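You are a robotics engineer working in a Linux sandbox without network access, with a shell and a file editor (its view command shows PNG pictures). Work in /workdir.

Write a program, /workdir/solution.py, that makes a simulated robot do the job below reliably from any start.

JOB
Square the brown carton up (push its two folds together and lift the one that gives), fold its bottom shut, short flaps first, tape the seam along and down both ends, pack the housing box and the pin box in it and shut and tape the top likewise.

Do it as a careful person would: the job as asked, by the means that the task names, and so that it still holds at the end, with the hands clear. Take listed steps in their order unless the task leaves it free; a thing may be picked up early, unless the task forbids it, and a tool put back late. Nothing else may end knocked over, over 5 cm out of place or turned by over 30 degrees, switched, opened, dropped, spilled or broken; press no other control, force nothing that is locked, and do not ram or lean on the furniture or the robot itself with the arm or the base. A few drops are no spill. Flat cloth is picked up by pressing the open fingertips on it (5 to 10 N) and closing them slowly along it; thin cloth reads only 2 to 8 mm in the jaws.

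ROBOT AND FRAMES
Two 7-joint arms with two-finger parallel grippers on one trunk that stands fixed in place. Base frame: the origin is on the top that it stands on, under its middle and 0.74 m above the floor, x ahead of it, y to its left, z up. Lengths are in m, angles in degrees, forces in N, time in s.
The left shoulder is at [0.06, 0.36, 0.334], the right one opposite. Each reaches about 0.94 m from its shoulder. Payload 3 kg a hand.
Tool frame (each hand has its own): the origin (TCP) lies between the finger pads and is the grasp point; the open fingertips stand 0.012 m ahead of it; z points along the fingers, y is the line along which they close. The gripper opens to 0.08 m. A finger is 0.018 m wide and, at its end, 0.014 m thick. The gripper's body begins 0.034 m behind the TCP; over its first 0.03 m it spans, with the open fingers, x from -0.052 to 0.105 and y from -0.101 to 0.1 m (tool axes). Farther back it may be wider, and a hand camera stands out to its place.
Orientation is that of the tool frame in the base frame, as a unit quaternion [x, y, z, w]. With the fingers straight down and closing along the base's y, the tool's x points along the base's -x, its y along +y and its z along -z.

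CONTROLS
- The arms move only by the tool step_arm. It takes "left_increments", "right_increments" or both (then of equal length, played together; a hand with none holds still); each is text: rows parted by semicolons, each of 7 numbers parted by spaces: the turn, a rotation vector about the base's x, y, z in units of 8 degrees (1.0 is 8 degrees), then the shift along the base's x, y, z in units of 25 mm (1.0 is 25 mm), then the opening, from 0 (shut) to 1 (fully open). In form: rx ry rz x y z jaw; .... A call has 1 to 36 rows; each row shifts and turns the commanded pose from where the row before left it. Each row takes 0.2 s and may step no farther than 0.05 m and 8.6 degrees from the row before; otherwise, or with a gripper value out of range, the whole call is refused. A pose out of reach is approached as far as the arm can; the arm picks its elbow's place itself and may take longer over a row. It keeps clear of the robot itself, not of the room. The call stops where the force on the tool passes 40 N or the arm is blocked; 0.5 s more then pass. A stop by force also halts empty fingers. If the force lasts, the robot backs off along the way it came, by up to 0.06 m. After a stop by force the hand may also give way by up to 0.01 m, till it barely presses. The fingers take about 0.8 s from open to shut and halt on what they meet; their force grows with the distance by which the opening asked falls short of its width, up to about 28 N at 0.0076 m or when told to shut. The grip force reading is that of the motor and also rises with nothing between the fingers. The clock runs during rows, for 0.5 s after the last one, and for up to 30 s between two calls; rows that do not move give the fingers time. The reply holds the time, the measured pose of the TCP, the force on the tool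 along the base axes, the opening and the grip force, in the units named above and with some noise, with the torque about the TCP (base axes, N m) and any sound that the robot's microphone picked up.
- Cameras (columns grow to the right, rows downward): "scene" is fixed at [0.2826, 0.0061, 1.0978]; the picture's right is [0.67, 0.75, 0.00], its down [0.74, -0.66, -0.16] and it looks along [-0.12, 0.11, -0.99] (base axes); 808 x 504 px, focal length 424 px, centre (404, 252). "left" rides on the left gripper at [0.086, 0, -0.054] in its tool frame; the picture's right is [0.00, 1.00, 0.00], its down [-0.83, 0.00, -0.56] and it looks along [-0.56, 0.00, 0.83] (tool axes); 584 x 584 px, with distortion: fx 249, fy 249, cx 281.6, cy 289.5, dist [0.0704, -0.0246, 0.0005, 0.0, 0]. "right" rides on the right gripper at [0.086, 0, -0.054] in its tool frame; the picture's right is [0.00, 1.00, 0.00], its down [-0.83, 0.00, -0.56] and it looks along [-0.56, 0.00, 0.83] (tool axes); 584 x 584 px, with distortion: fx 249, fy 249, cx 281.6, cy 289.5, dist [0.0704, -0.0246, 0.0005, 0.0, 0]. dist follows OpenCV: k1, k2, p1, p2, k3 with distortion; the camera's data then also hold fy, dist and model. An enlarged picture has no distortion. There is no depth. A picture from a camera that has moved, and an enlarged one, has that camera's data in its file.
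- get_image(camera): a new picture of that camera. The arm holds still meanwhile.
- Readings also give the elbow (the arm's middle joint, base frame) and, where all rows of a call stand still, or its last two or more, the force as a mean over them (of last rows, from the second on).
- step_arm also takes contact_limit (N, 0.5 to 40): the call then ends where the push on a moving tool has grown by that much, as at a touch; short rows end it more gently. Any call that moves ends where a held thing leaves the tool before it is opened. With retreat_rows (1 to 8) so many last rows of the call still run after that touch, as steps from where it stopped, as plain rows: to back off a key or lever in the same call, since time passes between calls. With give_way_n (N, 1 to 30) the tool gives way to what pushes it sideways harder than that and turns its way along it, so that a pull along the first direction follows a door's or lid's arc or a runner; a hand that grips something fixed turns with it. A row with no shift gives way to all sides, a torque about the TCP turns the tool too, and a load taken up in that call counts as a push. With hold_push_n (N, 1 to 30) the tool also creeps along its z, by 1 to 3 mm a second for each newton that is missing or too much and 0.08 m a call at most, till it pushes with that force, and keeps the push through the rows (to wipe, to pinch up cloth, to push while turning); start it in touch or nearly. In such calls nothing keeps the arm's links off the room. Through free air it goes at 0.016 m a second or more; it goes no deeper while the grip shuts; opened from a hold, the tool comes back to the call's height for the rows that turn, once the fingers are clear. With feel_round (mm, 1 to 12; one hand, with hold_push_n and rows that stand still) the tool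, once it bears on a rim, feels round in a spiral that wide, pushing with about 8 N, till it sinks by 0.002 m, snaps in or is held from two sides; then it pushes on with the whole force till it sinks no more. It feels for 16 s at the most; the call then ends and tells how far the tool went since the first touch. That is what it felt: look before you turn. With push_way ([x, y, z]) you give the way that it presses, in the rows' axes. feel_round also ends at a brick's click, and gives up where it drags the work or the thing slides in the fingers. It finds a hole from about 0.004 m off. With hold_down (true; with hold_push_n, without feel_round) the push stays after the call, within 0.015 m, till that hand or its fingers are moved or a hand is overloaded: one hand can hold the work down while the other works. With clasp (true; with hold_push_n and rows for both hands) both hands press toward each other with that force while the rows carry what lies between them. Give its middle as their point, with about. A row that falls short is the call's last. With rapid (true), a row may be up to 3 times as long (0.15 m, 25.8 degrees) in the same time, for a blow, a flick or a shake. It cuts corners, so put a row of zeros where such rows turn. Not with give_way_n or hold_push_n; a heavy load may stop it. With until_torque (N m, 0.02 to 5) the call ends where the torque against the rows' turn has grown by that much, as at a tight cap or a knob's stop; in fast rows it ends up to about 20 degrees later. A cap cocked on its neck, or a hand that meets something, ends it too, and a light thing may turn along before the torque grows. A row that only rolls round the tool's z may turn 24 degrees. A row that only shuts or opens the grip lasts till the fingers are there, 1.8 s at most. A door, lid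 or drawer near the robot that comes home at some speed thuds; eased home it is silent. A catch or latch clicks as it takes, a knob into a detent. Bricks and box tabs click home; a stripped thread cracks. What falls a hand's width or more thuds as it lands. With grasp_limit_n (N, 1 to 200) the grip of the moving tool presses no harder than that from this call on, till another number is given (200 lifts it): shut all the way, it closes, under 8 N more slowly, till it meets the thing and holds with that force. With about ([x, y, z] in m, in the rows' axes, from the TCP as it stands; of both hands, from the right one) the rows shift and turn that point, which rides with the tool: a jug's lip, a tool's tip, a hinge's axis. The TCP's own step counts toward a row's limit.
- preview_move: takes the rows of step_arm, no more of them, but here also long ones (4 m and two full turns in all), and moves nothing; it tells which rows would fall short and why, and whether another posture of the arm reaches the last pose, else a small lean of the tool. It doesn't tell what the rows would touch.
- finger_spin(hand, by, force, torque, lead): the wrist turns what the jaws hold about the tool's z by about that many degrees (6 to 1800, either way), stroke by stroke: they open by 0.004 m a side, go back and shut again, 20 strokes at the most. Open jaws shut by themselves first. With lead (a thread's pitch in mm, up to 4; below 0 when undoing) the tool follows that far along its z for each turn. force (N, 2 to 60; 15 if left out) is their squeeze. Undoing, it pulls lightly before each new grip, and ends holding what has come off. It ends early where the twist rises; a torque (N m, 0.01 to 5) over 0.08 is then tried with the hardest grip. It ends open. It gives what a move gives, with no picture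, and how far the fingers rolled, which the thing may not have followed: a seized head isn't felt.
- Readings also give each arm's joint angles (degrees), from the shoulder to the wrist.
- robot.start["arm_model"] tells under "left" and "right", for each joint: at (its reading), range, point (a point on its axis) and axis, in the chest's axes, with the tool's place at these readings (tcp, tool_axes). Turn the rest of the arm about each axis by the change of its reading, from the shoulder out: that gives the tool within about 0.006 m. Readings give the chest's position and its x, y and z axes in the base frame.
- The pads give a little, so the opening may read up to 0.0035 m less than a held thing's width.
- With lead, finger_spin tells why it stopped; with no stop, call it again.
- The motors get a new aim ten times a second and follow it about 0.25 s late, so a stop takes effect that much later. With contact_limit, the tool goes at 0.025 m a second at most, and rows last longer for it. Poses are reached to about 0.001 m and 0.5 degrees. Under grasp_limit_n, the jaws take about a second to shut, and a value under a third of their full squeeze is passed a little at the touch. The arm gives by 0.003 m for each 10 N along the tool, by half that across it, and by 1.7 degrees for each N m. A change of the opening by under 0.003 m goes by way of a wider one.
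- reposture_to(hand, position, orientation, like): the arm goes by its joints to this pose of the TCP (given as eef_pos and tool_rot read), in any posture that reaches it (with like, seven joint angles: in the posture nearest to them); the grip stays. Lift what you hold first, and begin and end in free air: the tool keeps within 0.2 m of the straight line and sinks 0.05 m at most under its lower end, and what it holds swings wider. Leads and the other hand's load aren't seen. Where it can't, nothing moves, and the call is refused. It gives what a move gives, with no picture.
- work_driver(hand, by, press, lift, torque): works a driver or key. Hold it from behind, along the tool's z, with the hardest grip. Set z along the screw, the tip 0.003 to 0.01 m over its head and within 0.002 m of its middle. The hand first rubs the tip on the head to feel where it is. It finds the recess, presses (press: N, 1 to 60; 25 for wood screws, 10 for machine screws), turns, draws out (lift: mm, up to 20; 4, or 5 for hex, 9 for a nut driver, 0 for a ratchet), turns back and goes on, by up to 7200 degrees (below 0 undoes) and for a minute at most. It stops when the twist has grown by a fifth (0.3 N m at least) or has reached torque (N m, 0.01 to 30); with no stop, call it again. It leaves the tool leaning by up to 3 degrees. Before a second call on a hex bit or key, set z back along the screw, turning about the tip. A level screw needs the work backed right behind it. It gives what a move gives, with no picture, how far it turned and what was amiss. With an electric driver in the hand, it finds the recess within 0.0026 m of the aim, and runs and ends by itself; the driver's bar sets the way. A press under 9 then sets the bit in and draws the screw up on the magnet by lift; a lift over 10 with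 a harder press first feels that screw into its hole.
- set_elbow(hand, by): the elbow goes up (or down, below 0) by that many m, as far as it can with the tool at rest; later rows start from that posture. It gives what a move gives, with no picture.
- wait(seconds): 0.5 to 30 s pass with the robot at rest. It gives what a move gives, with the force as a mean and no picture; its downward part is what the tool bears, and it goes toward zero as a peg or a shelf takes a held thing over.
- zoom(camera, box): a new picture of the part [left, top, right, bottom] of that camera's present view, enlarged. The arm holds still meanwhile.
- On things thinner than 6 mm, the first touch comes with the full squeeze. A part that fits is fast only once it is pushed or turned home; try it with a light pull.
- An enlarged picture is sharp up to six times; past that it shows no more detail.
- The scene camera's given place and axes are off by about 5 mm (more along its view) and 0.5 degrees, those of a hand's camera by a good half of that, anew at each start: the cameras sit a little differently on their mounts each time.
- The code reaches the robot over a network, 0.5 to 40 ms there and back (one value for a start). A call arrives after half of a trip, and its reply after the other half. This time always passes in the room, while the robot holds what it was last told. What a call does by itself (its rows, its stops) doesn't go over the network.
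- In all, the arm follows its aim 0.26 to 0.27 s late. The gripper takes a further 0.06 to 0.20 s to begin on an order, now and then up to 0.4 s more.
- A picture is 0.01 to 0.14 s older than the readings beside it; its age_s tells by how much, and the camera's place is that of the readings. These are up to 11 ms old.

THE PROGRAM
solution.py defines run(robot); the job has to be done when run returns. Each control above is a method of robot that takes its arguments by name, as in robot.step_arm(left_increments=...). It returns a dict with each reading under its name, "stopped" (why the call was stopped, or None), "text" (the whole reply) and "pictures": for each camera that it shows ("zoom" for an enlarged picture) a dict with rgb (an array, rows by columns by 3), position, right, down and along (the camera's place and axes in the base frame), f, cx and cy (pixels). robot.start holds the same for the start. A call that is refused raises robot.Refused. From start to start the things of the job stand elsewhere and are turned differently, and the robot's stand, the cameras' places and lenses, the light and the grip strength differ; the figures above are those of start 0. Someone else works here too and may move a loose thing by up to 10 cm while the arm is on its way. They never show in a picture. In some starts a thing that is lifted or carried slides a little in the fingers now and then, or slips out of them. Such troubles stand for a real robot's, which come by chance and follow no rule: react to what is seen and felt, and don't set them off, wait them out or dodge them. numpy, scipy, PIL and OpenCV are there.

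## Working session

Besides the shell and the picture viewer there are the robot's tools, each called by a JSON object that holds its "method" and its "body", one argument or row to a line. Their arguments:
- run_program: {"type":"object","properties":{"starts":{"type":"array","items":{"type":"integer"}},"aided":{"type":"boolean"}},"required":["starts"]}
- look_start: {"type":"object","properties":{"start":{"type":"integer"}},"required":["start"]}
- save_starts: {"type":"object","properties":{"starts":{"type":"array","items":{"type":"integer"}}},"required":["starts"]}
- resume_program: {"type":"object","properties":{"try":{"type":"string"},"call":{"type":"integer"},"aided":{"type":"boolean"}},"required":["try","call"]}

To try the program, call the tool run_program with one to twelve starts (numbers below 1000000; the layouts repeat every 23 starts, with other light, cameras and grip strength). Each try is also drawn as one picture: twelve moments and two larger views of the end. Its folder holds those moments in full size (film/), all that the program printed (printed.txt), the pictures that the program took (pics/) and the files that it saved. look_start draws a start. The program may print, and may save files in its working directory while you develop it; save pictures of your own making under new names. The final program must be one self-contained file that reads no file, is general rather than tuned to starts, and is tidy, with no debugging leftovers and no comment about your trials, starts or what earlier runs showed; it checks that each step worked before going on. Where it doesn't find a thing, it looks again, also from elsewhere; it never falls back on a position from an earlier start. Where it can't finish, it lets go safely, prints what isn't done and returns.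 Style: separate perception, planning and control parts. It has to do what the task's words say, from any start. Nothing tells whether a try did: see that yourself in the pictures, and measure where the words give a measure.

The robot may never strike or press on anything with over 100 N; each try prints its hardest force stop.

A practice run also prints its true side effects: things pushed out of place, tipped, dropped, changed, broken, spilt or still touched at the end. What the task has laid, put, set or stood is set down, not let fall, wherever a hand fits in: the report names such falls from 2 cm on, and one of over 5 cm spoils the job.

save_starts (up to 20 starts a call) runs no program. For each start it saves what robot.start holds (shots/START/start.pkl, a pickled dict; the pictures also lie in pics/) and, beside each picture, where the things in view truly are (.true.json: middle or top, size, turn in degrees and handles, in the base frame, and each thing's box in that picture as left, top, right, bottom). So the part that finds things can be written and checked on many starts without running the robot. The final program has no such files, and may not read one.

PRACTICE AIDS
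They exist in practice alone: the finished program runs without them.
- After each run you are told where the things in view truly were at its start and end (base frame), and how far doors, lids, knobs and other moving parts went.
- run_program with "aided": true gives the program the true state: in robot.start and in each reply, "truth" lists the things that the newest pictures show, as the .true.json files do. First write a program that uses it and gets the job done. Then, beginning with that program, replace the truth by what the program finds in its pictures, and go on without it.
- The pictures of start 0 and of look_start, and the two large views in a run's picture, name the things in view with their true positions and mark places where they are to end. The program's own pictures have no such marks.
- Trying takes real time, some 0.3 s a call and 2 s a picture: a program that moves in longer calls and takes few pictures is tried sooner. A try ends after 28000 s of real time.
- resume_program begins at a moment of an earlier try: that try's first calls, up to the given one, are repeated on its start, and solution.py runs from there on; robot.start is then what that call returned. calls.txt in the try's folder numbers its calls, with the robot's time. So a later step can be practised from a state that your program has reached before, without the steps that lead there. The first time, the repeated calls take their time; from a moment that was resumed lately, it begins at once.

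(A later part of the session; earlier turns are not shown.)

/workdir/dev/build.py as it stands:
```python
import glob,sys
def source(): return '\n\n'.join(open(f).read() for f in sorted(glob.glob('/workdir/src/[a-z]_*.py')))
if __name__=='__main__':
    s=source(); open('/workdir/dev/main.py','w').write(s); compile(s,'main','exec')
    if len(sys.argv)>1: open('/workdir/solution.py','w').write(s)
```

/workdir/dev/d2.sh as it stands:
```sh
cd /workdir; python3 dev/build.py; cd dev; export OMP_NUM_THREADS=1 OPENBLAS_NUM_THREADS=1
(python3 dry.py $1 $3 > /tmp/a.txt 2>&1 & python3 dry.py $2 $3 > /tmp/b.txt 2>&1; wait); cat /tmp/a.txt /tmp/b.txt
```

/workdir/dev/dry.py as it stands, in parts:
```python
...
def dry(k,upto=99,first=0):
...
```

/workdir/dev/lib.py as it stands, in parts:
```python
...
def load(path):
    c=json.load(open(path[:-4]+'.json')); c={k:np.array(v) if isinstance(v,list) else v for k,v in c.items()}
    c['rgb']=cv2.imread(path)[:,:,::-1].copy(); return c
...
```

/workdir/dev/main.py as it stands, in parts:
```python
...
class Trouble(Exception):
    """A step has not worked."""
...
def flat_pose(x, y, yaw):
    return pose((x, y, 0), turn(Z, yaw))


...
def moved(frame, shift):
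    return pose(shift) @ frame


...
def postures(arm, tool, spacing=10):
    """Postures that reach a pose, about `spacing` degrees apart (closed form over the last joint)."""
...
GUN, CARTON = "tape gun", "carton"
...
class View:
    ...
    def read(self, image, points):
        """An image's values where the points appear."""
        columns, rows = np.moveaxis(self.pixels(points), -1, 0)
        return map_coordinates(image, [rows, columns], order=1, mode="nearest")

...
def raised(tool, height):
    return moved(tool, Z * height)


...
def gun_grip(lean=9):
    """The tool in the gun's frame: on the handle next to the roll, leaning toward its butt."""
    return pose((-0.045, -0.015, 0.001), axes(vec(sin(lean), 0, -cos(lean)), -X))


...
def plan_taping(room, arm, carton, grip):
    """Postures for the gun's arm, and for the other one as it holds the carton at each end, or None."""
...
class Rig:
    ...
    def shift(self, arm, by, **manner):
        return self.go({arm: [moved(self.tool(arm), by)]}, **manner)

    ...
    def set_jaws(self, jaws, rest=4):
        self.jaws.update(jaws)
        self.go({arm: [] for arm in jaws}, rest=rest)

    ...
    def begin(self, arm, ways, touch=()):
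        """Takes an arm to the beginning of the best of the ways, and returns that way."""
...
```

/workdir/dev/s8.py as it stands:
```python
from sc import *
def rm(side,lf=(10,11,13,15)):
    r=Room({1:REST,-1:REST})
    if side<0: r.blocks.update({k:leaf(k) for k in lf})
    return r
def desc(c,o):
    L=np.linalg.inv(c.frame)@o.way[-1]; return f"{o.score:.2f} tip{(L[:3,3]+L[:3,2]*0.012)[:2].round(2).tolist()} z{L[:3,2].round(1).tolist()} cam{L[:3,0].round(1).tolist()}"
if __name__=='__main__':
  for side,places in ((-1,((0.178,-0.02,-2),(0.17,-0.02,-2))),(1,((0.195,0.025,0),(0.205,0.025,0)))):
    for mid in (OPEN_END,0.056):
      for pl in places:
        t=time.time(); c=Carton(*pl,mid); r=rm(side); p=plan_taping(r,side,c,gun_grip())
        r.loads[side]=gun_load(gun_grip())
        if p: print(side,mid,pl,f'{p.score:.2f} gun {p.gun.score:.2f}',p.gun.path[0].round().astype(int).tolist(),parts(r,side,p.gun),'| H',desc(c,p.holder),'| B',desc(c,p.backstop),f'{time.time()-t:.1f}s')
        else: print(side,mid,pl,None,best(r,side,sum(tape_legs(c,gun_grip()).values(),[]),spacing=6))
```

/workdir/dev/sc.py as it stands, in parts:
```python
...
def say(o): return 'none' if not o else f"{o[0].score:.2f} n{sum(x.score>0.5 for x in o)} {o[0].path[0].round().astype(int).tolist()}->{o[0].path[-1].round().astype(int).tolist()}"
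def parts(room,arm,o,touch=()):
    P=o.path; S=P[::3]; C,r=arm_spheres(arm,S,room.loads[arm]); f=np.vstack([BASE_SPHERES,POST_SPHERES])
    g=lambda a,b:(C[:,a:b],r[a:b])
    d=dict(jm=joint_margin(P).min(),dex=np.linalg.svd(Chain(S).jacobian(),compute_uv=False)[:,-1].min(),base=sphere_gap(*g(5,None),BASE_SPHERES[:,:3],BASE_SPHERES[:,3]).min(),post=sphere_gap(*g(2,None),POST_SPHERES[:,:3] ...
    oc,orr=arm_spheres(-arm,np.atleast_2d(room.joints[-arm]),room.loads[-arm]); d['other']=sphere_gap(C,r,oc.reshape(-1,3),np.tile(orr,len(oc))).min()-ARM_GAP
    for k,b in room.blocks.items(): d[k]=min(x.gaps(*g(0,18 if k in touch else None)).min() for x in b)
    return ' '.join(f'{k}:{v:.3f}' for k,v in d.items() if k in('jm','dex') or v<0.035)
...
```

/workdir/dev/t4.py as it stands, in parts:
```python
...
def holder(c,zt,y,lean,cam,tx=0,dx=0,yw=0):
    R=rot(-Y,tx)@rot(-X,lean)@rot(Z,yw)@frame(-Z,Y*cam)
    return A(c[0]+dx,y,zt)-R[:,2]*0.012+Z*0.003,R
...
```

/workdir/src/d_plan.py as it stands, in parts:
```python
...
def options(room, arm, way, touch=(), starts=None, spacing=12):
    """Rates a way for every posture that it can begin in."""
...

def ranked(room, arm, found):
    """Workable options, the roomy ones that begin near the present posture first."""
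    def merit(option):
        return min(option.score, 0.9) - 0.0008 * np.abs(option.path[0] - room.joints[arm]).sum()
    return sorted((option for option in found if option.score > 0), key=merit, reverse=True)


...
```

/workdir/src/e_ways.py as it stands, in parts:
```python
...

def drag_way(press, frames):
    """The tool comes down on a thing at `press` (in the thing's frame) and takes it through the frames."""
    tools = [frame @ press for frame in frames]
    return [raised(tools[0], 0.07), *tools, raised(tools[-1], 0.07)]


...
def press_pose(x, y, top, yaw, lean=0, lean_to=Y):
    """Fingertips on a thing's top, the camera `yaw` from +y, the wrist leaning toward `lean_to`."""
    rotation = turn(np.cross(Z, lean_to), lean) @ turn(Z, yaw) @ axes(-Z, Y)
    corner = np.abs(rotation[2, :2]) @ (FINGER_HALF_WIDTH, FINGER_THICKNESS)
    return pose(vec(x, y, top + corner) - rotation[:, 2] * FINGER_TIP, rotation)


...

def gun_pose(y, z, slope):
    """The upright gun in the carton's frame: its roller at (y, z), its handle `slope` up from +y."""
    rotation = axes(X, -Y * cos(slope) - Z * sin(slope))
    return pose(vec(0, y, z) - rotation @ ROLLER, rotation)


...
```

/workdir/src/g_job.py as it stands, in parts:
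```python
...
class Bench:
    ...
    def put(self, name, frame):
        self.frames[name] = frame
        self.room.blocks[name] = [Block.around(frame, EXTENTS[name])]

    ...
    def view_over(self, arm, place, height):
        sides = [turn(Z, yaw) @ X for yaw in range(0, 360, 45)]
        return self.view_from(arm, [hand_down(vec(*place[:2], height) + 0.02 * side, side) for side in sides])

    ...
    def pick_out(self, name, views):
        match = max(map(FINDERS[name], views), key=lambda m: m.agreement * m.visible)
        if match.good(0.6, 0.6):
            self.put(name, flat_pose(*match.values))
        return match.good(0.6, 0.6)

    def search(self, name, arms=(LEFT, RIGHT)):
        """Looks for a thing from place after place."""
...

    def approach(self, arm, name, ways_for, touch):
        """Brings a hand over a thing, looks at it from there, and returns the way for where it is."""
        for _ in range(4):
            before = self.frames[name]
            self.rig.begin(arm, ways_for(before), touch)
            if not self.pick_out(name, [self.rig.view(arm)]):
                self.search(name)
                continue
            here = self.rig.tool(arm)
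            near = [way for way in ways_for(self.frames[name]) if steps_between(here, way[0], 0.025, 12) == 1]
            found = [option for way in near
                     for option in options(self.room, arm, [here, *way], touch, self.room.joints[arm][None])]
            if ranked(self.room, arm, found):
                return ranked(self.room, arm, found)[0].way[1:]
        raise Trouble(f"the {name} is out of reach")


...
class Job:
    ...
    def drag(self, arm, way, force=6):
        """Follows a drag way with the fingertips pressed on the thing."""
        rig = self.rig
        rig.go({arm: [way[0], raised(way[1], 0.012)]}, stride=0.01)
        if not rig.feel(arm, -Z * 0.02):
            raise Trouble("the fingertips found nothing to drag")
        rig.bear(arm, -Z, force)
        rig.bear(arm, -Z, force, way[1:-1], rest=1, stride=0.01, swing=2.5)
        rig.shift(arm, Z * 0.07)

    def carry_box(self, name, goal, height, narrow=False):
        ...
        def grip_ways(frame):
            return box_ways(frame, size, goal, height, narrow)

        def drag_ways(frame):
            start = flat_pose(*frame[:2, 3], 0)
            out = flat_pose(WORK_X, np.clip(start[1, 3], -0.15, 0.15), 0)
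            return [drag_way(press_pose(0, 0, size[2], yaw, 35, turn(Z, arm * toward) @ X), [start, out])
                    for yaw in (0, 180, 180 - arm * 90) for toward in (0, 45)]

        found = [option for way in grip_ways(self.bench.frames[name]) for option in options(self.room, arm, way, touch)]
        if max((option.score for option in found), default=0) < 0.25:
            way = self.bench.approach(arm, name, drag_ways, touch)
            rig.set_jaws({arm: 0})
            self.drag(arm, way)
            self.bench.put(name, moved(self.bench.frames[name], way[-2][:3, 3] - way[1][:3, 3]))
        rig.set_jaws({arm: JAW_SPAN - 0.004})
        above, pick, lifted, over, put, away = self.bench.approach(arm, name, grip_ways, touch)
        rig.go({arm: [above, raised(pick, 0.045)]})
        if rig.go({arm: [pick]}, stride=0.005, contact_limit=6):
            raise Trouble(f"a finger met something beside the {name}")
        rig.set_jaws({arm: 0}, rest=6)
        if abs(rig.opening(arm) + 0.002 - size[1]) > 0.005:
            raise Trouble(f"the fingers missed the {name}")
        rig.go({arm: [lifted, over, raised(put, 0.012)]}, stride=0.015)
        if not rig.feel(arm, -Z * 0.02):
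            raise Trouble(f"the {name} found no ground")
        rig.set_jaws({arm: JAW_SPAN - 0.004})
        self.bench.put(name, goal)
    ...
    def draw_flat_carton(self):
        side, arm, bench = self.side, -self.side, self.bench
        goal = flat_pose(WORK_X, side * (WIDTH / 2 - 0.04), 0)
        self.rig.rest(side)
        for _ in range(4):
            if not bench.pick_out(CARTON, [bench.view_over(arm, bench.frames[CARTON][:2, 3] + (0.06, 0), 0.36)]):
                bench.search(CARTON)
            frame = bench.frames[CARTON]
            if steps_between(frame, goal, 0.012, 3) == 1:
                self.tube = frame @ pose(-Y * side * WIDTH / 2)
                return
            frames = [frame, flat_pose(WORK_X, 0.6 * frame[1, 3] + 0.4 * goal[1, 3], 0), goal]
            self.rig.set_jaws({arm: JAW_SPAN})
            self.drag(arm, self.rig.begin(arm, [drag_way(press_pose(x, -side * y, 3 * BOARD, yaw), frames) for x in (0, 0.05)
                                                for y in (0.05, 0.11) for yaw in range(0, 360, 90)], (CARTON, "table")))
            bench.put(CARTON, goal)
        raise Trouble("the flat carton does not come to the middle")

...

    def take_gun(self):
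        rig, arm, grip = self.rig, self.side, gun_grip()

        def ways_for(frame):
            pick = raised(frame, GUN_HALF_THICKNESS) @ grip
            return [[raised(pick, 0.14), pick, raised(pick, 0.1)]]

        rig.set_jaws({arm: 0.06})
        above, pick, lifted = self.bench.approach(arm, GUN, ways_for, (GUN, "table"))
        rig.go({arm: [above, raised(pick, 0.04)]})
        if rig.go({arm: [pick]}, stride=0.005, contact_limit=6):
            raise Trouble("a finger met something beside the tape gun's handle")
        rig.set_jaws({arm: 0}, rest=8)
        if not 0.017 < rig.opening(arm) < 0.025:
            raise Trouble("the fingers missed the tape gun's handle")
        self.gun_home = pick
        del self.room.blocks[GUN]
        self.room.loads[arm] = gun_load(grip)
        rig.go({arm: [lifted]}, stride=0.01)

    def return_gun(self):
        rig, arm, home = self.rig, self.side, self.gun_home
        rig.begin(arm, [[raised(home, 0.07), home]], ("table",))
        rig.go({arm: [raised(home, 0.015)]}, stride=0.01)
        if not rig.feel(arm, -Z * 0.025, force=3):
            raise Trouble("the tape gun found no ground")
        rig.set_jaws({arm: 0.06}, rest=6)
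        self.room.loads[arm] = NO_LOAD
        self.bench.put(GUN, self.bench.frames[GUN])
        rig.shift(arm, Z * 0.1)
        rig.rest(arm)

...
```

{"method": "run_program", "body": {
  "starts": [1,3,4,6,7,8,11,13,16,18,19,22]
}}

```text
start 1: the program ran to its end; ended at 35 s after 20 calls; force stops 0; side effects: none; picture: runs/052_start1/film.png
truly, at the start (base frame, m): housing box middle [0.193, -0.101, 0.015], turned 100.0 degrees; brown carton inside top [0.16, 0.115, 0.089], turned 90.0 degrees; pin box middle [0.004, -0.161, 0.02], turned -43.0 degrees; brown carton back bottom flap middle [0.209, 0.285, 0.012], turned to 0.0 degrees (shut 90.0, open 0.0)
truly, at the end (base frame, m): housing box middle [0.193, -0.101, 0.015], turned 100.0 degrees; brown carton inside top [0.16, 0.115, 0.089], turned 90.0 degrees; pin box middle [0.004, -0.161, 0.02], turned -43.0 degrees
truly, parts that move: brown carton back bottom flap turns from 90 (shut) to 0 (open) degrees: 0 at the start, 0 to 0 on the way, 0 at the end
== 0 look the table over call 0 t 0
== reached 1 call 20 t 35
S 1 {'hou': [0.195, -0.102, 100], 'pin': [0.002, -0.158, 136], 'tap': [0.084, 0.537, -170], 'car': [0.111, 0.204, 0]} False

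start 3: the program ran to its end; ended at 33 s after 20 calls; force stops 0; side effects: none; picture: runs/052_start3/film.png
truly, at the start (base frame, m): housing box middle [0.066, 0.174, 0.015], turned 157.0 degrees; brown carton inside top [0.101, -0.061, 0.089], turned -100.0 degrees; pin box middle [0.243, 0.132, 0.02], turned -16.0 degrees; leaflet middle [0.559, -0.073, 0.133], turned -87.0 degrees; clipboard middle [0.5, 0.38, 0.009], turned -84.0 degrees; brown carton left top flap middle [0.239, -0.049, 0.009], turned to 0.0 degrees (shut 90.0, open 0.0); brown carton front top flap middle [0.237, -0.084, 0.002], turned to 0.0 degrees (shut 90.0, open 0.0)
truly, at the end (base frame, m): brown carton middle [0.145, -0.069, 0.002], turned -100.0 degrees; housing box middle [0.066, 0.174, 0.015], turned 157.0 degrees; brown carton inside top [0.101, -0.061, 0.089], turned -100.0 degrees; pin box middle [0.243, 0.132, 0.02], turned -16.0 degrees
truly, parts that move: brown carton left top flap turns from 90 (shut) to 0 (open) degrees: 0 at the start, 0 to 0 on the way, 0 at the end; brown carton front top flap turns from 90 (shut) to 0 (open) degrees: 0 at the start, 0 to 0 on the way, 0 at the end
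== 0 look the table over call 0 t 0
== reached 1 call 20 t 33
S -1 {'hou': [0.073, 0.176, 156], 'pin': [0.238, 0.134, 165], 'tap': [0.277, -0.457, 5], 'car': [0.126, -0.159, -10]} True

start 4: the program ran to its end; ended at 34 s after 20 calls; force stops 0; side effects: none; picture: runs/052_start4/film.png
truly, at the start (base frame, m): housing box middle [0.105, 0.181, 0.015], turned -96.0 degrees; brown carton inside top [0.137, -0.1, 0.089], turned -72.0 degrees; pin box middle [0.233, 0.165, 0.02], turned 107.0 degrees; leaflet middle [0.537, -0.137, 0.133], turned -85.0 degrees; brown carton back top flap middle [0.321, -0.219, 0.012], turned to 0.0 degrees (shut 90.0, open 0.0); clipboard middle [0.5, 0.28, 0.009], turned -84.0 degrees; brown carton back wall middle [0.231, -0.248, 0.012], turned to 178.0 degrees (shut 90.0, open 0.0); brown carton front top flap middle [0.269, -0.058, 0.002], turned to 0.0 degrees (shut 90.0, open 0.0); brown carton left top flap middle [0.255, -0.025, 0.009], turned to 0.0 degrees (shut 90.0, open 0.0); brown carton back bottom flap middle [0.142, -0.276, 0.012], turned to 0.0 degrees (shut 90.0, open 0.0); brown carton left wall middle [0.169, -0.053, 0.009], turned to 2.0 degrees (shut 90.0, open 0.0)
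truly, at the end (base frame, m): brown carton middle [0.18, -0.086, 0.002], turned -72.0 degrees; housing box middle [0.105, 0.181, 0.015], turned -96.0 degrees; brown carton inside top [0.137, -0.1, 0.089], turned -72.0 degrees; pin box middle [0.233, 0.165, 0.02], turned 107.0 degrees
truly, parts that move: brown carton back top flap turns from 90 (shut) to 0 (open) degrees: 0 at the start, 0 to 0 on the way, 0 at the end; brown carton back wall turns from 90 (shut) to 0 (open) degrees: 178 at the start, 178 to 178 on the way, 178 at the end; brown carton front top flap turns from 90 (shut) to 0 (open) degrees: 0 at the start, 0 to 0 on the way, 0 at the end; brown carton left top flap turns from 90 (shut) to 0 (open) degrees: 0 at the start, 0 to 0 on the way, 0 at the end; brown carton back bottom flap turns from 90 (shut) to 0 (open) degrees: 0 at the start, 0 to 0 on the way, 0 at the end; brown carton left wall turns from 90 (shut) to 0 (open) degrees: 2 at the start, 2 to 2 on the way, 2 at the end
== 0 look the table over call 0 t 0
== reached 1 call 20 t 34
S -1 {'hou': [0.109, 0.184, 85], 'pin': [0.23, 0.165, 107], 'tap': [0.251, -0.562, 6], 'car': [0.207, -0.166, 18]} True

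start 6: the program ran to its end; ended at 34 s after 20 calls; force stops 0; side effects: none; picture: runs/052_start6/film.png
truly, at the start (base frame, m): housing box middle [0.196, -0.107, 0.015], turned 104.0 degrees; brown carton inside top [0.16, 0.115, 0.089], turned 90.0 degrees; pin box middle [0.072, -0.189, 0.02], turned -155.0 degrees
truly, at the end (base frame, m): housing box middle [0.196, -0.107, 0.015], turned 104.0 degrees; brown carton inside top [0.16, 0.115, 0.089], turned 90.0 degrees; pin box middle [0.072, -0.189, 0.02], turned -155.0 degrees
== 0 look the table over call 0 t 0
== reached 1 call 20 t 34
S 1 {'hou': [0.194, -0.107, 104], 'pin': [0.076, -0.181, 25], 'tap': [0.087, 0.539, -170], 'car': [0.113, 0.205, 0]} False

start 7: the program ran to its end; ended at 34 s after 20 calls; force stops 0; side effects: none; picture: runs/052_start7/film.png
truly, at the start (base frame, m): housing box middle [0.198, -0.205, 0.015], turned 14.0 degrees; brown carton inside top [0.16, 0.115, 0.089], turned 90.0 degrees; pin box middle [0.045, -0.175, 0.02], turned 105.0 degrees; brown carton back bottom flap middle [0.209, 0.285, 0.012], turned to 0.0 degrees (shut 90.0, open 0.0)
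truly, at the end (base frame, m): housing box middle [0.198, -0.205, 0.015], turned 14.0 degrees; brown carton inside top [0.16, 0.115, 0.089], turned 90.0 degrees; pin box middle [0.045, -0.175, 0.02], turned 105.0 degrees
truly, parts that move: brown carton back bottom flap turns from 90 (shut) to 0 (open) degrees: 0 at the start, 0 to 0 on the way, 0 at the end
== 0 look the table over call 0 t 0
== reached 1 call 20 t 34
S 1 {'hou': [0.198, -0.209, 14], 'pin': [0.047, -0.176, 105], 'tap': [0.086, 0.537, -170], 'car': [0.114, 0.197, 0]} False

start 8: the program ran to its end; ended at 35 s after 21 calls; force stops 0; side effects: none; picture: runs/052_start8/film.png
truly, at the start (base frame, m): housing box middle [0.197, -0.1, 0.015], turned 80.0 degrees; brown carton inside top [0.16, 0.115, 0.089], turned 90.0 degrees; pin box middle [0.054, -0.152, 0.02], turned 176.0 degrees
truly, at the end (base frame, m): housing box middle [0.197, -0.1, 0.015], turned 80.0 degrees; brown carton inside top [0.16, 0.115, 0.089], turned 90.0 degrees; pin box middle [0.054, -0.152, 0.02], turned 176.0 degrees
== 0 look the table over call 0 t 0
== reached 1 call 21 t 35
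S 1 {'hou': [0.195, -0.103, 80], 'pin': [0.057, -0.144, 176], 'tap': [0.086, 0.541, -170], 'car': [0.113, 0.205, 0]} False

start 11: the program ran to its end; ended at 33 s after 20 calls; force stops 0; side effects: none; picture: runs/052_start11/film.png
truly, at the start (base frame, m): housing box middle [0.047, 0.132, 0.015], turned -116.0 degrees; brown carton inside top [0.159, -0.106, 0.089], turned -77.0 degrees; pin box middle [0.181, 0.184, 0.02], turned 161.0 degrees; leaflet middle [0.471, -0.053, 0.133], turned -87.0 degrees; brown carton back top flap middle [0.332, -0.239, 0.012], turned to 0.0 degrees (shut 90.0, open 0.0); clipboard middle [0.5, 0.38, 0.009], turned -84.0 degrees; brown carton front top flap middle [0.293, -0.074, 0.002], turned to 0.0 degrees (shut 90.0, open 0.0); brown carton back wall middle [0.241, -0.261, 0.012], turned to 178.0 degrees (shut 90.0, open 0.0); brown carton left top flap middle [0.282, -0.041, 0.009], turned to 0.0 degrees (shut 90.0, open 0.0); brown carton left wall middle [0.194, -0.061, 0.009], turned to 2.0 degrees (shut 90.0, open 0.0); brown carton back bottom flap middle [0.149, -0.282, 0.012], turned to 0.0 degrees (shut 90.0, open 0.0)
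truly, at the end (base frame, m): brown carton middle [0.202, -0.095, 0.002], turned -77.0 degrees; housing box middle [0.047, 0.132, 0.015], turned -116.0 degrees; brown carton inside top [0.159, -0.106, 0.089], turned -77.0 degrees; pin box middle [0.181, 0.184, 0.02], turned 161.0 degrees
truly, parts that move: brown carton back top flap turns from 90 (shut) to 0 (open) degrees: 0 at the start, 0 to 0 on the way, 0 at the end; brown carton front top flap turns from 90 (shut) to 0 (open) degrees: 0 at the start, 0 to 0 on the way, 0 at the end; brown carton back wall turns from 90 (shut) to 0 (open) degrees: 178 at the start, 178 to 178 on the way, 178 at the end; brown carton left top flap turns from 90 (shut) to 0 (open) degrees: 0 at the start, 0 to 0 on the way, 0 at the end; brown carton left wall turns from 90 (shut) to 0 (open) degrees: 2 at the start, 2 to 2 on the way, 2 at the end; brown carton back bottom flap turns from 90 (shut) to 0 (open) degrees: 0 at the start, 0 to 0 on the way, 0 at the end
== 0 look the table over call 0 t 0
== reached 1 call 20 t 34
S -1 {'hou': [0.049, 0.132, 64], 'pin': [0.174, 0.182, 162], 'tap': [0.194, -0.513, 13], 'car': [0.227, -0.173, 13]} True

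start 13: the program ran to its end; ended at 34 s after 20 calls; force stops 0; side effects: none; picture: runs/052_start13/film.png
truly, at the start (base frame, m): housing box middle [0.233, 0.171, 0.015], turned -90.0 degrees; brown carton inside top [0.084, -0.088, 0.089], turned -86.0 degrees; pin box middle [0.039, 0.197, 0.02], turned 114.0 degrees; clipboard middle [0.5, 0.38, 0.009], turned -84.0 degrees; leaflet middle [0.453, -0.284, 0.133], turned -93.0 degrees; brown carton back top flap middle [0.235, -0.247, 0.012], turned to 0.0 degrees (shut 90.0, open 0.0)
truly, at the end (base frame, m): brown carton middle [0.129, -0.084, 0.002], turned -86.0 degrees; housing box middle [0.233, 0.171, 0.015], turned -90.0 degrees; brown carton inside top [0.084, -0.088, 0.089], turned -86.0 degrees; pin box middle [0.039, 0.197, 0.02], turned 114.0 degrees; leaflet middle [0.453, -0.284, 0.133], turned -93.0 degrees
truly, parts that move: brown carton back top flap turns from 90 (shut) to 0 (open) degrees: 0 at the start, 0 to 0 on the way, 0 at the end
== 0 look the table over call 0 t 0
== reached 1 call 20 t 34
S -1 {'hou': [0.236, 0.168, 91], 'pin': [0.034, 0.189, 114], 'tap': [0.151, -0.52, 15], 'car': [0.127, -0.184, 4]} True

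start 16: the program ran to its end; ended at 37 s after 21 calls; force stops 0; side effects: none; picture: runs/052_start16/film.png
truly, at the start (base frame, m): housing box middle [0.182, -0.109, 0.015], turned 94.0 degrees; brown carton inside top [0.16, 0.165, 0.089], turned 90.0 degrees; pin box middle [0.071, -0.166, 0.02], turned 74.0 degrees; brown carton back bottom flap middle [0.209, 0.335, 0.012], turned to 0.0 degrees (shut 90.0, open 0.0)
truly, at the end (base frame, m): housing box middle [0.182, -0.109, 0.015], turned 94.0 degrees; brown carton inside top [0.16, 0.165, 0.089], turned 90.0 degrees; pin box middle [0.071, -0.166, 0.02], turned 74.0 degrees
truly, parts that move: brown carton back bottom flap turns from 90 (shut) to 0 (open) degrees: 0 at the start, 0 to 0 on the way, 0 at the end
== 0 look the table over call 0 t 0
== reached 1 call 21 t 37
S 1 {'hou': [0.182, -0.109, 94], 'pin': [0.071, -0.167, 75], 'tap': [0.085, 0.588, -170], 'car': [0.112, 0.248, 0]} False

start 18: the program ran to its end; ended at 33 s after 20 calls; force stops 0; side effects: none; picture: runs/052_start18/film.png
truly, at the start (base frame, m): housing box middle [0.21, -0.087, 0.015], turned -49.0 degrees; brown carton inside top [0.16, 0.115, 0.089], turned 90.0 degrees; pin box middle [0.085, -0.151, 0.02], turned -31.0 degrees; brown carton back bottom flap middle [0.209, 0.285, 0.012], turned to 0.0 degrees (shut 90.0, open 0.0)
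truly, at the end (base frame, m): housing box middle [0.21, -0.087, 0.015], turned -49.0 degrees; brown carton inside top [0.16, 0.115, 0.089], turned 90.0 degrees; pin box middle [0.085, -0.151, 0.02], turned -31.0 degrees
truly, parts that move: brown carton back bottom flap turns from 90 (shut) to 0 (open) degrees: 0 at the start, 0 to 0 on the way, 0 at the end
== 0 look the table over call 0 t 0
== reached 1 call 20 t 34
S 1 {'hou': [0.203, -0.091, 131], 'pin': [0.082, -0.147, 150], 'tap': [0.091, 0.539, -170], 'car': [0.12, 0.195, 0]} False

start 19: the program ran to its end; ended at 36 s after 21 calls; force stops 0; side effects: none; picture: runs/052_start19/film.png
truly, at the start (base frame, m): housing box middle [0.192, -0.162, 0.015], turned -2.0 degrees; brown carton inside top [0.16, 0.165, 0.089], turned 90.0 degrees; pin box middle [0.023, -0.137, 0.02], turned -117.0 degrees; brown carton left bottom flap middle [0.205, 0.13, 0.009], turned to 0.0 degrees (shut 90.0, open 0.0); brown carton front bottom flap middle [0.209, 0.165, 0.002], turned to 0.0 degrees (shut 90.0, open 0.0)
truly, at the end (base frame, m): housing box middle [0.192, -0.162, 0.015], turned -2.0 degrees; brown carton inside top [0.16, 0.165, 0.089], turned 90.0 degrees; pin box middle [0.023, -0.137, 0.02], turned -117.0 degrees
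truly, parts that move: brown carton left bottom flap turns from 90 (shut) to 0 (open) degrees: 0 at the start, 0 to 0 on the way, 0 at the end; brown carton front bottom flap turns from 90 (shut) to 0 (open) degrees: 0 at the start, 0 to 0 on the way, 0 at the end
== 0 look the table over call 0 t 0
== reached 1 call 21 t 36
S 1 {'hou': [0.193, -0.167, 179], 'pin': [0.026, -0.132, 64], 'tap': [0.085, 0.59, -170], 'car': [0.112, 0.252, 0]} False

start 22: the program ran to its end; ended at 32 s after 20 calls; force stops 0; side effects: none; picture: runs/052_start22/film.png
truly, at the start (base frame, m): housing box middle [0.204, -0.112, 0.015], turned 144.0 degrees; brown carton inside top [0.16, 0.115, 0.089], turned 90.0 degrees; pin box middle [0.017, -0.173, 0.02], turned 66.0 degrees; brown carton back bottom flap middle [0.209, 0.285, 0.012], turned to 0.0 degrees (shut 90.0, open 0.0); brown carton front bottom flap middle [0.209, 0.115, 0.002], turned to 0.0 degrees (shut 90.0, open 0.0)
truly, at the end (base frame, m): housing box middle [0.204, -0.112, 0.015], turned 144.0 degrees; brown carton inside top [0.16, 0.115, 0.089], turned 90.0 degrees; pin box middle [0.017, -0.173, 0.02], turned 66.0 degrees
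truly, parts that move: brown carton back bottom flap turns from 90 (shut) to 0 (open) degrees: 0 at the start, 0 to 0 on the way, 0 at the end; brown carton front bottom flap turns from 90 (shut) to 0 (open) degrees: 0 at the start, 0 to 0 on the way, 0 at the end
== 0 look the table over call 0 t 0
== reached 1 call 20 t 32
S 1 {'hou': [0.199, -0.118, 144], 'pin': [0.028, -0.17, 67], 'tap': [0.09, 0.537, -169], 'car': [0.119, 0.199, 0]} False
```

```bash
cd /workdir/dev; python3 - <<'E'
import json
G=json.load(open('layouts.json'))
for k,g in G.items():
    if g['flat'][1]>0: g['gun']=[0.085,0.588 if g['flat'][1]>0.22 else 0.538,190]
for k,g in {3:(0.277,-0.457,5),4:(0.251,-0.562,6),11:(0.194,-0.513,13),13:(0.151,-0.52,15)}.items(): G[str(k)]['gun']=g
json.dump(G,open('layouts.json','w'))
E
cat > s9.py <<'E'
from s8 import *
for side,g in ((-1,(0.277,-0.457,5)),(-1,(0.246,-0.492,3)),(-1,(0.194,-0.513,13)),(-1,(0.151,-0.52,15)),(1,(0.085,0.538,190))):
  r=rm(side)
  for lean in (9,4,0):
    pick=raised(flat_pose(*g),0.029)@gun_grip(lean)
    for h in (0.045,):
        o=options(r,side,[raised(pick,h),pick],('table',),starts=postures(side,raised(pick,h),4))
        print(g,lean,h,say(o),parts(r,side,o[0]) if o else '')
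E
python3 s9.py; cd ..; ls runs/040_start0/pics runs/036_start0/pics | head -40
```

```text
(0.277, -0.457, 5) 9 0.045 0.50 n0 [79, -6, -133, 165, -152, -7, 93]->[91, -18, -148, 163, -153, 4, 89] jm:8.749 dex:0.017 base:0.018 self:0.021
(0.277, -0.457, 5) 4 0.045 0.56 n3 [-30, 6, -18, 163, -153, -11, 101]->[-65, 16, 12, 162, -145, 0, 87] jm:10.179 dex:0.019 base:0.022
(0.277, -0.457, 5) 0 0.045 0.73 n10 [1, 9, -44, 160, -152, -14, 105]->[-40, 16, -10, 162, -137, -4, 82] jm:11.660 dex:0.025 base:0.025
(0.246, -0.492, 3) 9 0.045 0.47 n0 [-124, 11, 81, 165, 150, -8, -197]->[-64, 13, 22, 164, 149, 3, -195] jm:7.855 dex:0.018 base:0.014 self:0.018
(0.246, -0.492, 3) 4 0.045 0.59 n4 [-46, 6, -15, 163, -153, -11, 90]->[-78, 16, 12, 162, -145, -1, 76] jm:10.270 dex:0.020 base:0.019
(0.246, -0.492, 3) 0 0.045 0.70 n9 [-82, 9, 45, 161, 152, -14, -193]->[-39, 15, 9, 162, 136, -3, -170] jm:11.237 dex:0.024 base:0.022
(0.194, -0.513, 13) 9 0.045 -0.13 n0 [-81, 6, -9, 167, -132, -13, 29]->[-128, 21, 31, 167, -126, 3, 15] jm:3.355 dex:0.014 base:-0.004
(0.194, -0.513, 13) 4 0.045 -0.10 n0 [-44, 7, -37, 164, -142, -13, 49]->[-102, 16, 14, 165, -131, 0, 31] jm:5.517 dex:0.010 base:-0.003
(0.194, -0.513, 13) 0 0.045 -0.06 n0 [-112, 11, 64, 164, 139, -15, -201]->[-46, 14, 3, 165, 129, -1, -185] jm:5.762 dex:0.015 base:-0.002
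(0.151, -0.52, 15) 9 0.045 -0.42 n0 [-82, 8, -19, 166, -136, -15, 21]->[-132, 19, 23, 167, -123, 0, -2] jm:4.076 dex:0.011 base:-0.012
(0.151, -0.52, 15) 4 0.045 -0.42 n0 [-50, 7, -45, 165, -140, -14, 32]->[-114, 16, 13, 166, -129, 0, 13] jm:3.587 dex:0.008 base:-0.013 self:0.023
(0.151, -0.52, 15) 0 0.045 -0.43 n0 [-22, 10, -67, 166, -139, -14, 36]->[-93, 14, -1, 166, -132, 0, 23] jm:4.281 dex:0.011 base:-0.013 self:0.010
(0.085, 0.538, 190) 9 0.045 0.80 n21 [-70, 12, 15, 157, 151, -20, -17]->[-56, 21, 5, 156, 141, -12, -3] jm:12.830 dex:0.043 base:0.024
(0.085, 0.538, 190) 4 0.045 0.67 n11 [-95, 11, 38, 160, 146, -17, -14]->[-61, 17, 10, 162, 128, -7, 11] jm:12.283 dex:0.023 base:0.020
(0.085, 0.538, 190) 0 0.045 0.57 n10 [-116, 11, 57, 162, 142, -15, -13]->[-61, 15, 8, 164, 127, -3, 10] jm:9.175 dex:0.021 base:0.017
runs/036_start0/pics:
359_zoom.json
359_zoom.png
372_right.json
372_right.png
381_scene.json
381_scene.png
382_zoom.json
382_zoom.png
389_zoom.json
389_zoom.png
390_right.json
390_right.png

runs/040_start0/pics:
377_right.json
377_right.png
378_scene.json
378_scene.png
386_zoom.json
386_zoom.png
395_zoom.json
395_zoom.png
415_zoom.json
415_zoom.png
```

```bash
cd /workdir; ls runs/01[3-7]_start0/pics | grep -v json | head -40; ls runs/04[1-4]_start0/pics | grep left
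```

```text
runs/013_start0/pics:
041_left.png
048_left.png
049_scene.png
052_scene.png

runs/014_start0/pics:
056_scene.png

runs/015_start0/pics:
060_scene.png
065_right.png
066_zoom.png
069_zoom.png
074_zoom.png
079_zoom.png

runs/016_start0/pics:
070_right.png
071_zoom.png
075_zoom.png
080_zoom.png
086_zoom.png
```

```bash
cd /workdir; python3 -c "
from PIL import Image
a=Image.open('runs/013_start0/pics/041_left.png');b=Image.open('runs/013_start0/pics/048_left.png')
c=Image.new('RGB',(1168,584));c.paste(a,(0,0));c.paste(b,(584,0));c.save('view/a.png')"
```

```text
(no output)
```

View /workdir/view/a.png

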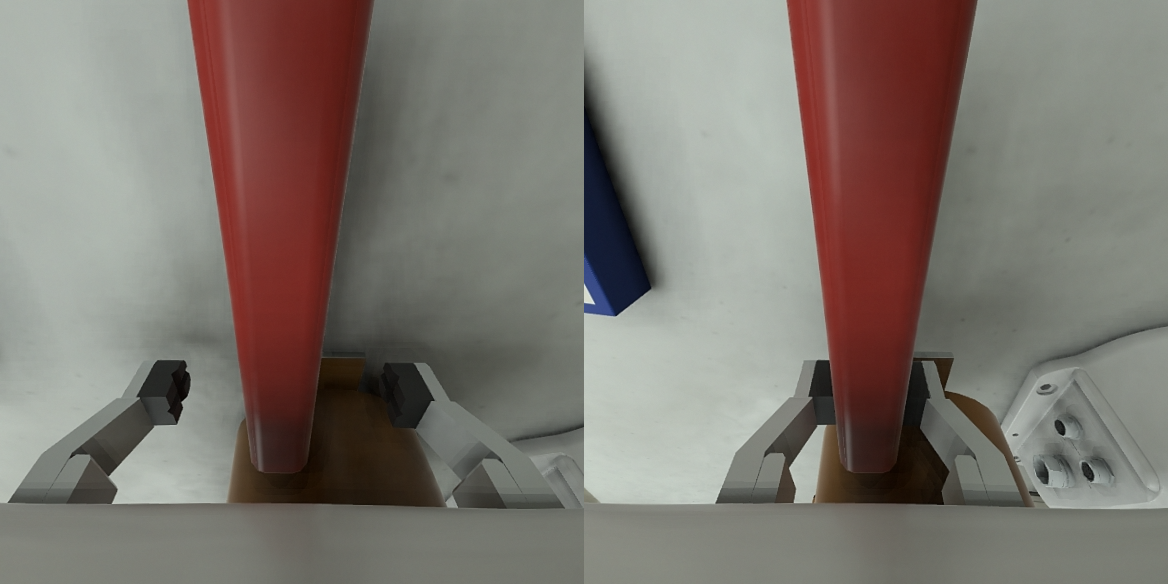

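```bash
cd /workdir; python3 - <<'E'
s=open('src/g_job.py').read()
s=s.replace('''    def approach(self, arm, name, ways_for, touch):''','''    def look_at(self, arm, name, height=0.36):
        if not self.pick_out(name, [self.view_over(arm, self.frames[name][:2, 3] + (0.03, 0), height)]):
            self.search(name)
        return self.frames[name]

    def approach(self, arm, name, ways_for, touch):''')
s=s.replace('''            if not bench.pick_out(CARTON, [bench.view_over(arm, bench.frames[CARTON][:2, 3] + (0.06, 0), 0.36)]):
                bench.search(CARTON)
            frame = bench.frames[CARTON]
''','''            frame = bench.look_at(arm, CARTON)
''')
i=s.index('    def take_gun'); j=s.index('        if rig.go({arm: [pick]}, stride=0.005, contact_limit=6):\n            raise Trouble("a finger met something beside the tape')
s=s[:i]+'''    def free_gun(self):
        """Looks at the gun, and slides it a little if it lies too near the arm's foot to be gripped."""
        rig, arm, touch = self.rig, self.side, (GUN, "table")
        for _ in range(3):
            frame = self.bench.look_at(arm, GUN)
            outward = frame[:2, 3] - (SHOULDER[0], -arm * SHOULDER[1])
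            spots = [moved(frame, np.r_[outward / np.linalg.norm(outward) * by, 0]) for by in (0, 0.02, 0.03, 0.06)]
            spot = next((spot for spot in spots if best_score(self.room, arm, [gun_way(spot)], touch) > 0.2), None)
            if spot is frame:
                return frame
            if spot is None:
                break
            presses = [press_pose(*ROLL[:2], 2 * GUN_HALF_THICKNESS, yaw, lean, X) for yaw in (0, 90, 180) for lean in (15, 35)]
            rig.set_jaws({arm: 0})
            self.drag(arm, rig.begin(arm, [drag_way(press, [frame, spot], 0.03) for press in presses], touch), force=8)
            self.bench.put(GUN, spot)
        raise Trouble("the tape gun is out of reach")

    def take_gun(self):
        rig, arm, grip = self.rig, self.side, gun_grip()
        above, pick = rig.begin(arm, [gun_way(self.free_gun())], (GUN, "table"))
        rig.set_jaws({arm: 0.06})
'''+s[j:]
s=s.replace("        rig.go({arm: [lifted]}, stride=0.01)","        rig.go({arm: [above]}, stride=0.01)")
s=s.replace('[[raised(home, 0.07), home]]','[[raised(home, 0.045), home]]').replace("        rig.shift(arm, Z * 0.1)\n","        rig.shift(arm, Z * 0.05)\n")
s=s.replace('''        found = [option for way in grip_ways(self.bench.frames[name]) for option in options(self.room, arm, way, touch)]
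        if max((option.score for option in found), default=0) < 0.25:
''','''        if best_score(self.room, arm, grip_ways(self.bench.frames[name]), touch) < 0.08:
''')
s=s.replace("        rig.shift(arm, Z * 0.07)\n","        rig.shift(arm, way[-1][:3, 3] - way[-2][:3, 3])\n")
open('src/g_job.py','w').write(s)
s=open('src/d_plan.py').read()
s=s.replace('''def ranked(room''','''def best_score(room, arm, ways, touch):
    return max((option.score for way in ways for option in options(room, arm, way, touch)), default=-1)


def ranked(room''')
open('src/d_plan.py','w').write(s)
s=open('src/e_ways.py').read()
s=s.replace("def drag_way(press, frames):","def drag_way(press, frames, lift=0.07):").replace("[raised(tools[0], 0.07), *tools, raised(tools[-1], 0.07)]","[raised(tools[0], lift), *tools, raised(tools[-1], lift)]")
s=s.replace('''def gun_pose(''','''def gun_way(frame):
    """Down to the lying gun's handle."""
    pick = raised(frame, GUN_HALF_THICKNESS) @ gun_grip()
    return [raised(pick, 0.045), pick]


def gun_pose(''')
open('src/e_ways.py','w').write(s)
E
sh dev/d2.sh 0,1 15,13
```

```text
== 0 side 1 10s
   stand_up/clasp/begin_both/paired 0.20 jm:5.809 dex:0.116 base:0.014 htab:0.034 housing box:0.006 pin box:0.015
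   plan 0.48
   FAIL 8 tape the bottom: the tape gun is out of reach
== 1 side 1 9s
   stand_up/clasp/begin_both/paired 0.20 jm:5.809 dex:0.116 base:0.014 htab:0.034 housing box:0.006 pin box:0.015
   plan 0.48
   tape_seam/take_gun/free_gun -0.01 jm:2.717 dex:0.099 base:-0.000 tape gun:-0.005
   FAIL 8 tape the bottom: the left arm cannot get at it
== 15 side -1 9s
   park_boxes/carry_box 0.10 jm:41.180 dex:0.097 base:0.020 other:0.030 housing box:-0.010 pin box:0.003
   park_boxes/carry_box 0.10 jm:41.180 dex:0.097 base:0.020 other:0.032 housing box:-0.002 pin box:0.003
   stand_up/clasp/begin_both/paired 0.20 jm:5.877 dex:0.115 base:0.015 htab:0.034 housing box:0.006 pin box:0.015
   plan 0.85
   FAIL 8 tape the bottom: the tape gun is out of reach
== 13 side -1 9s
   stand_up/clasp/begin_both/paired 0.20 jm:5.877 dex:0.115 base:0.015 htab:0.034 housing box:0.006 pin box:0.015
   plan 0.75
   tape_seam/take_gun/free_gun 0.25 jm:5.174 dex:0.064 base:0.006 tape gun:0.001
   tape_seam/take_gun/free_gun 0.19 jm:3.084 dex:0.053 self:0.015 tape gun:-0.005
   FAIL 8 tape the bottom: the tape gun is out of reach
```

```bash
cd /workdir/dev; cat > s9.py <<'E'
from dry import *
for k in (0,15):
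    job=dry(k,8); r=job.room; side=job.side
    w=gun_way(job.bench.frames[GUN]); o=options(r,side,w,(GUN,'table'),starts=postures(side,w[0],4)); print(say(o),parts(r,side,o[0],(GUN,'table')))
    o=options(r,side,w,(GUN,'table')); print(say(o))
    p=plan_taping(r,side,job.carton,gun_grip()); r.joints[-side]=p.holder.path[-1]; print(r.joints)
    o=options(r,side,w,(GUN,'table'),starts=postures(side,w[0],4)); print(say(o),parts(r,side,o[0],(GUN,'table')))
E
python3 s9.py
```

```text
== 0 side 1 8s
   stand_up/clasp/begin_both/paired 0.20 jm:5.809 dex:0.116 base:0.014 htab:0.034 housing box:0.006 pin box:0.015
0.59 n7 [-72, 17, 10, 148, 155, -24, -28]->[-64, 24, 4, 147, 149, -17, -20] jm:9.490 dex:0.061
0.58 n2 [-74, 17, 13, 148, 152, -24, -26]->[-66, 24, 7, 147, 146, -17, -17]
{1: array([  0., -40.,   0., 100.,   0.,  80., -20.]), -1: array([-21.217,  58.643, 102.946, 145.451, -56.84 , 100.983,   8.774])}
0.59 n7 [-72, 17, 10, 148, 155, -24, -28]->[-64, 24, 4, 147, 149, -17, -20] jm:9.490 dex:0.061
== 15 side -1 7s
   park_boxes/carry_box 0.10 jm:41.180 dex:0.097 base:0.020 other:0.030 housing box:-0.010 pin box:0.003
   park_boxes/carry_box 0.10 jm:41.180 dex:0.097 base:0.020 other:0.032 housing box:-0.002 pin box:0.003
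   stand_up/clasp/begin_both/paired 0.20 jm:5.877 dex:0.115 base:0.015 htab:0.034 housing box:0.006 pin box:0.015
0.47 n0 [-124, 11, 81, 165, 150, -8, -197]->[-64, 13, 22, 164, 149, 3, -195] jm:7.855 dex:0.018 base:0.014 self:0.018
0.47 n0 [70, -7, -138, 165, -152, -8, 81]->[80, -19, -150, 163, -154, 2, 80]
{1: array([ -3.075,  -9.797,  88.442, 151.745,  61.144,   0.031, -41.3  ]), -1: array([  0., -40.,   0., 100.,   0.,  80., -20.])}
0.47 n0 [-124, 11, 81, 165, 150, -8, -197]->[-64, 13, 22, 164, 149, 3, -195] jm:7.855 dex:0.018 base:0.014 self:0.018
```

```bash
cd /workdir; python3 - <<'E'
s=open('src/g_job.py').read()
s=s.replace('''            spots = [moved(frame, np.r_[outward / np.linalg.norm(outward) * by, 0]) for by in (0, 0.02, 0.03, 0.06)]''','''            spots = [frame] + [moved(frame, np.r_[outward / np.linalg.norm(outward) * by, 0]) for by in (0.02, 0.03, 0.06)]''')
open('src/g_job.py','w').write(s)
E
sh dev/d2.sh 0,1 15,13
```

```text
== 0 side 1 20s
   stand_up/clasp/begin_both/paired 0.20 jm:5.809 dex:0.116 base:0.014 htab:0.034 housing box:0.006 pin box:0.015
   plan 0.48
   FAIL 8 tape the bottom: the right arm found no way
== 1 side 1 19s
   stand_up/clasp/begin_both/paired 0.20 jm:5.809 dex:0.116 base:0.014 htab:0.034 housing box:0.006 pin box:0.015
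   plan 0.48
   !tape_seam/take_gun err0.000 jm13 gap-0.005
   FAIL 8 tape the bottom: the right arm found no way
== 15 side -1 11s
   park_boxes/carry_box 0.10 jm:41.180 dex:0.097 base:0.020 other:0.030 housing box:-0.010 pin box:0.003
   park_boxes/carry_box 0.10 jm:41.180 dex:0.097 base:0.020 other:0.032 housing box:-0.002 pin box:0.003
   stand_up/clasp/begin_both/paired 0.20 jm:5.877 dex:0.115 base:0.015 htab:0.034 housing box:0.006 pin box:0.015
   plan 0.85
   turn_upright/clasp/begin_both/paired none
   FAIL 10 turn the carton upright: the arms cannot both get at it
== 13 side -1 10s
   stand_up/clasp/begin_both/paired 0.20 jm:5.877 dex:0.115 base:0.015 htab:0.034 housing box:0.006 pin box:0.015
   plan 0.75
   tape_seam/take_gun/free_gun 0.25 jm:5.174 dex:0.064 base:0.006 tape gun:0.001
   tape_seam/take_gun 0.22 jm:6.339 dex:0.016 base:0.007 tape gun:-0.030
   !tape_seam/take_gun err0.006 jm4 gap0.006
   return_gun 0.22 jm:6.339 dex:0.016 base:0.007 leaflet:0.015
   turn_upright/clasp/begin_both/paired none
   FAIL 10 turn the carton upright: the arms cannot both get at it
```

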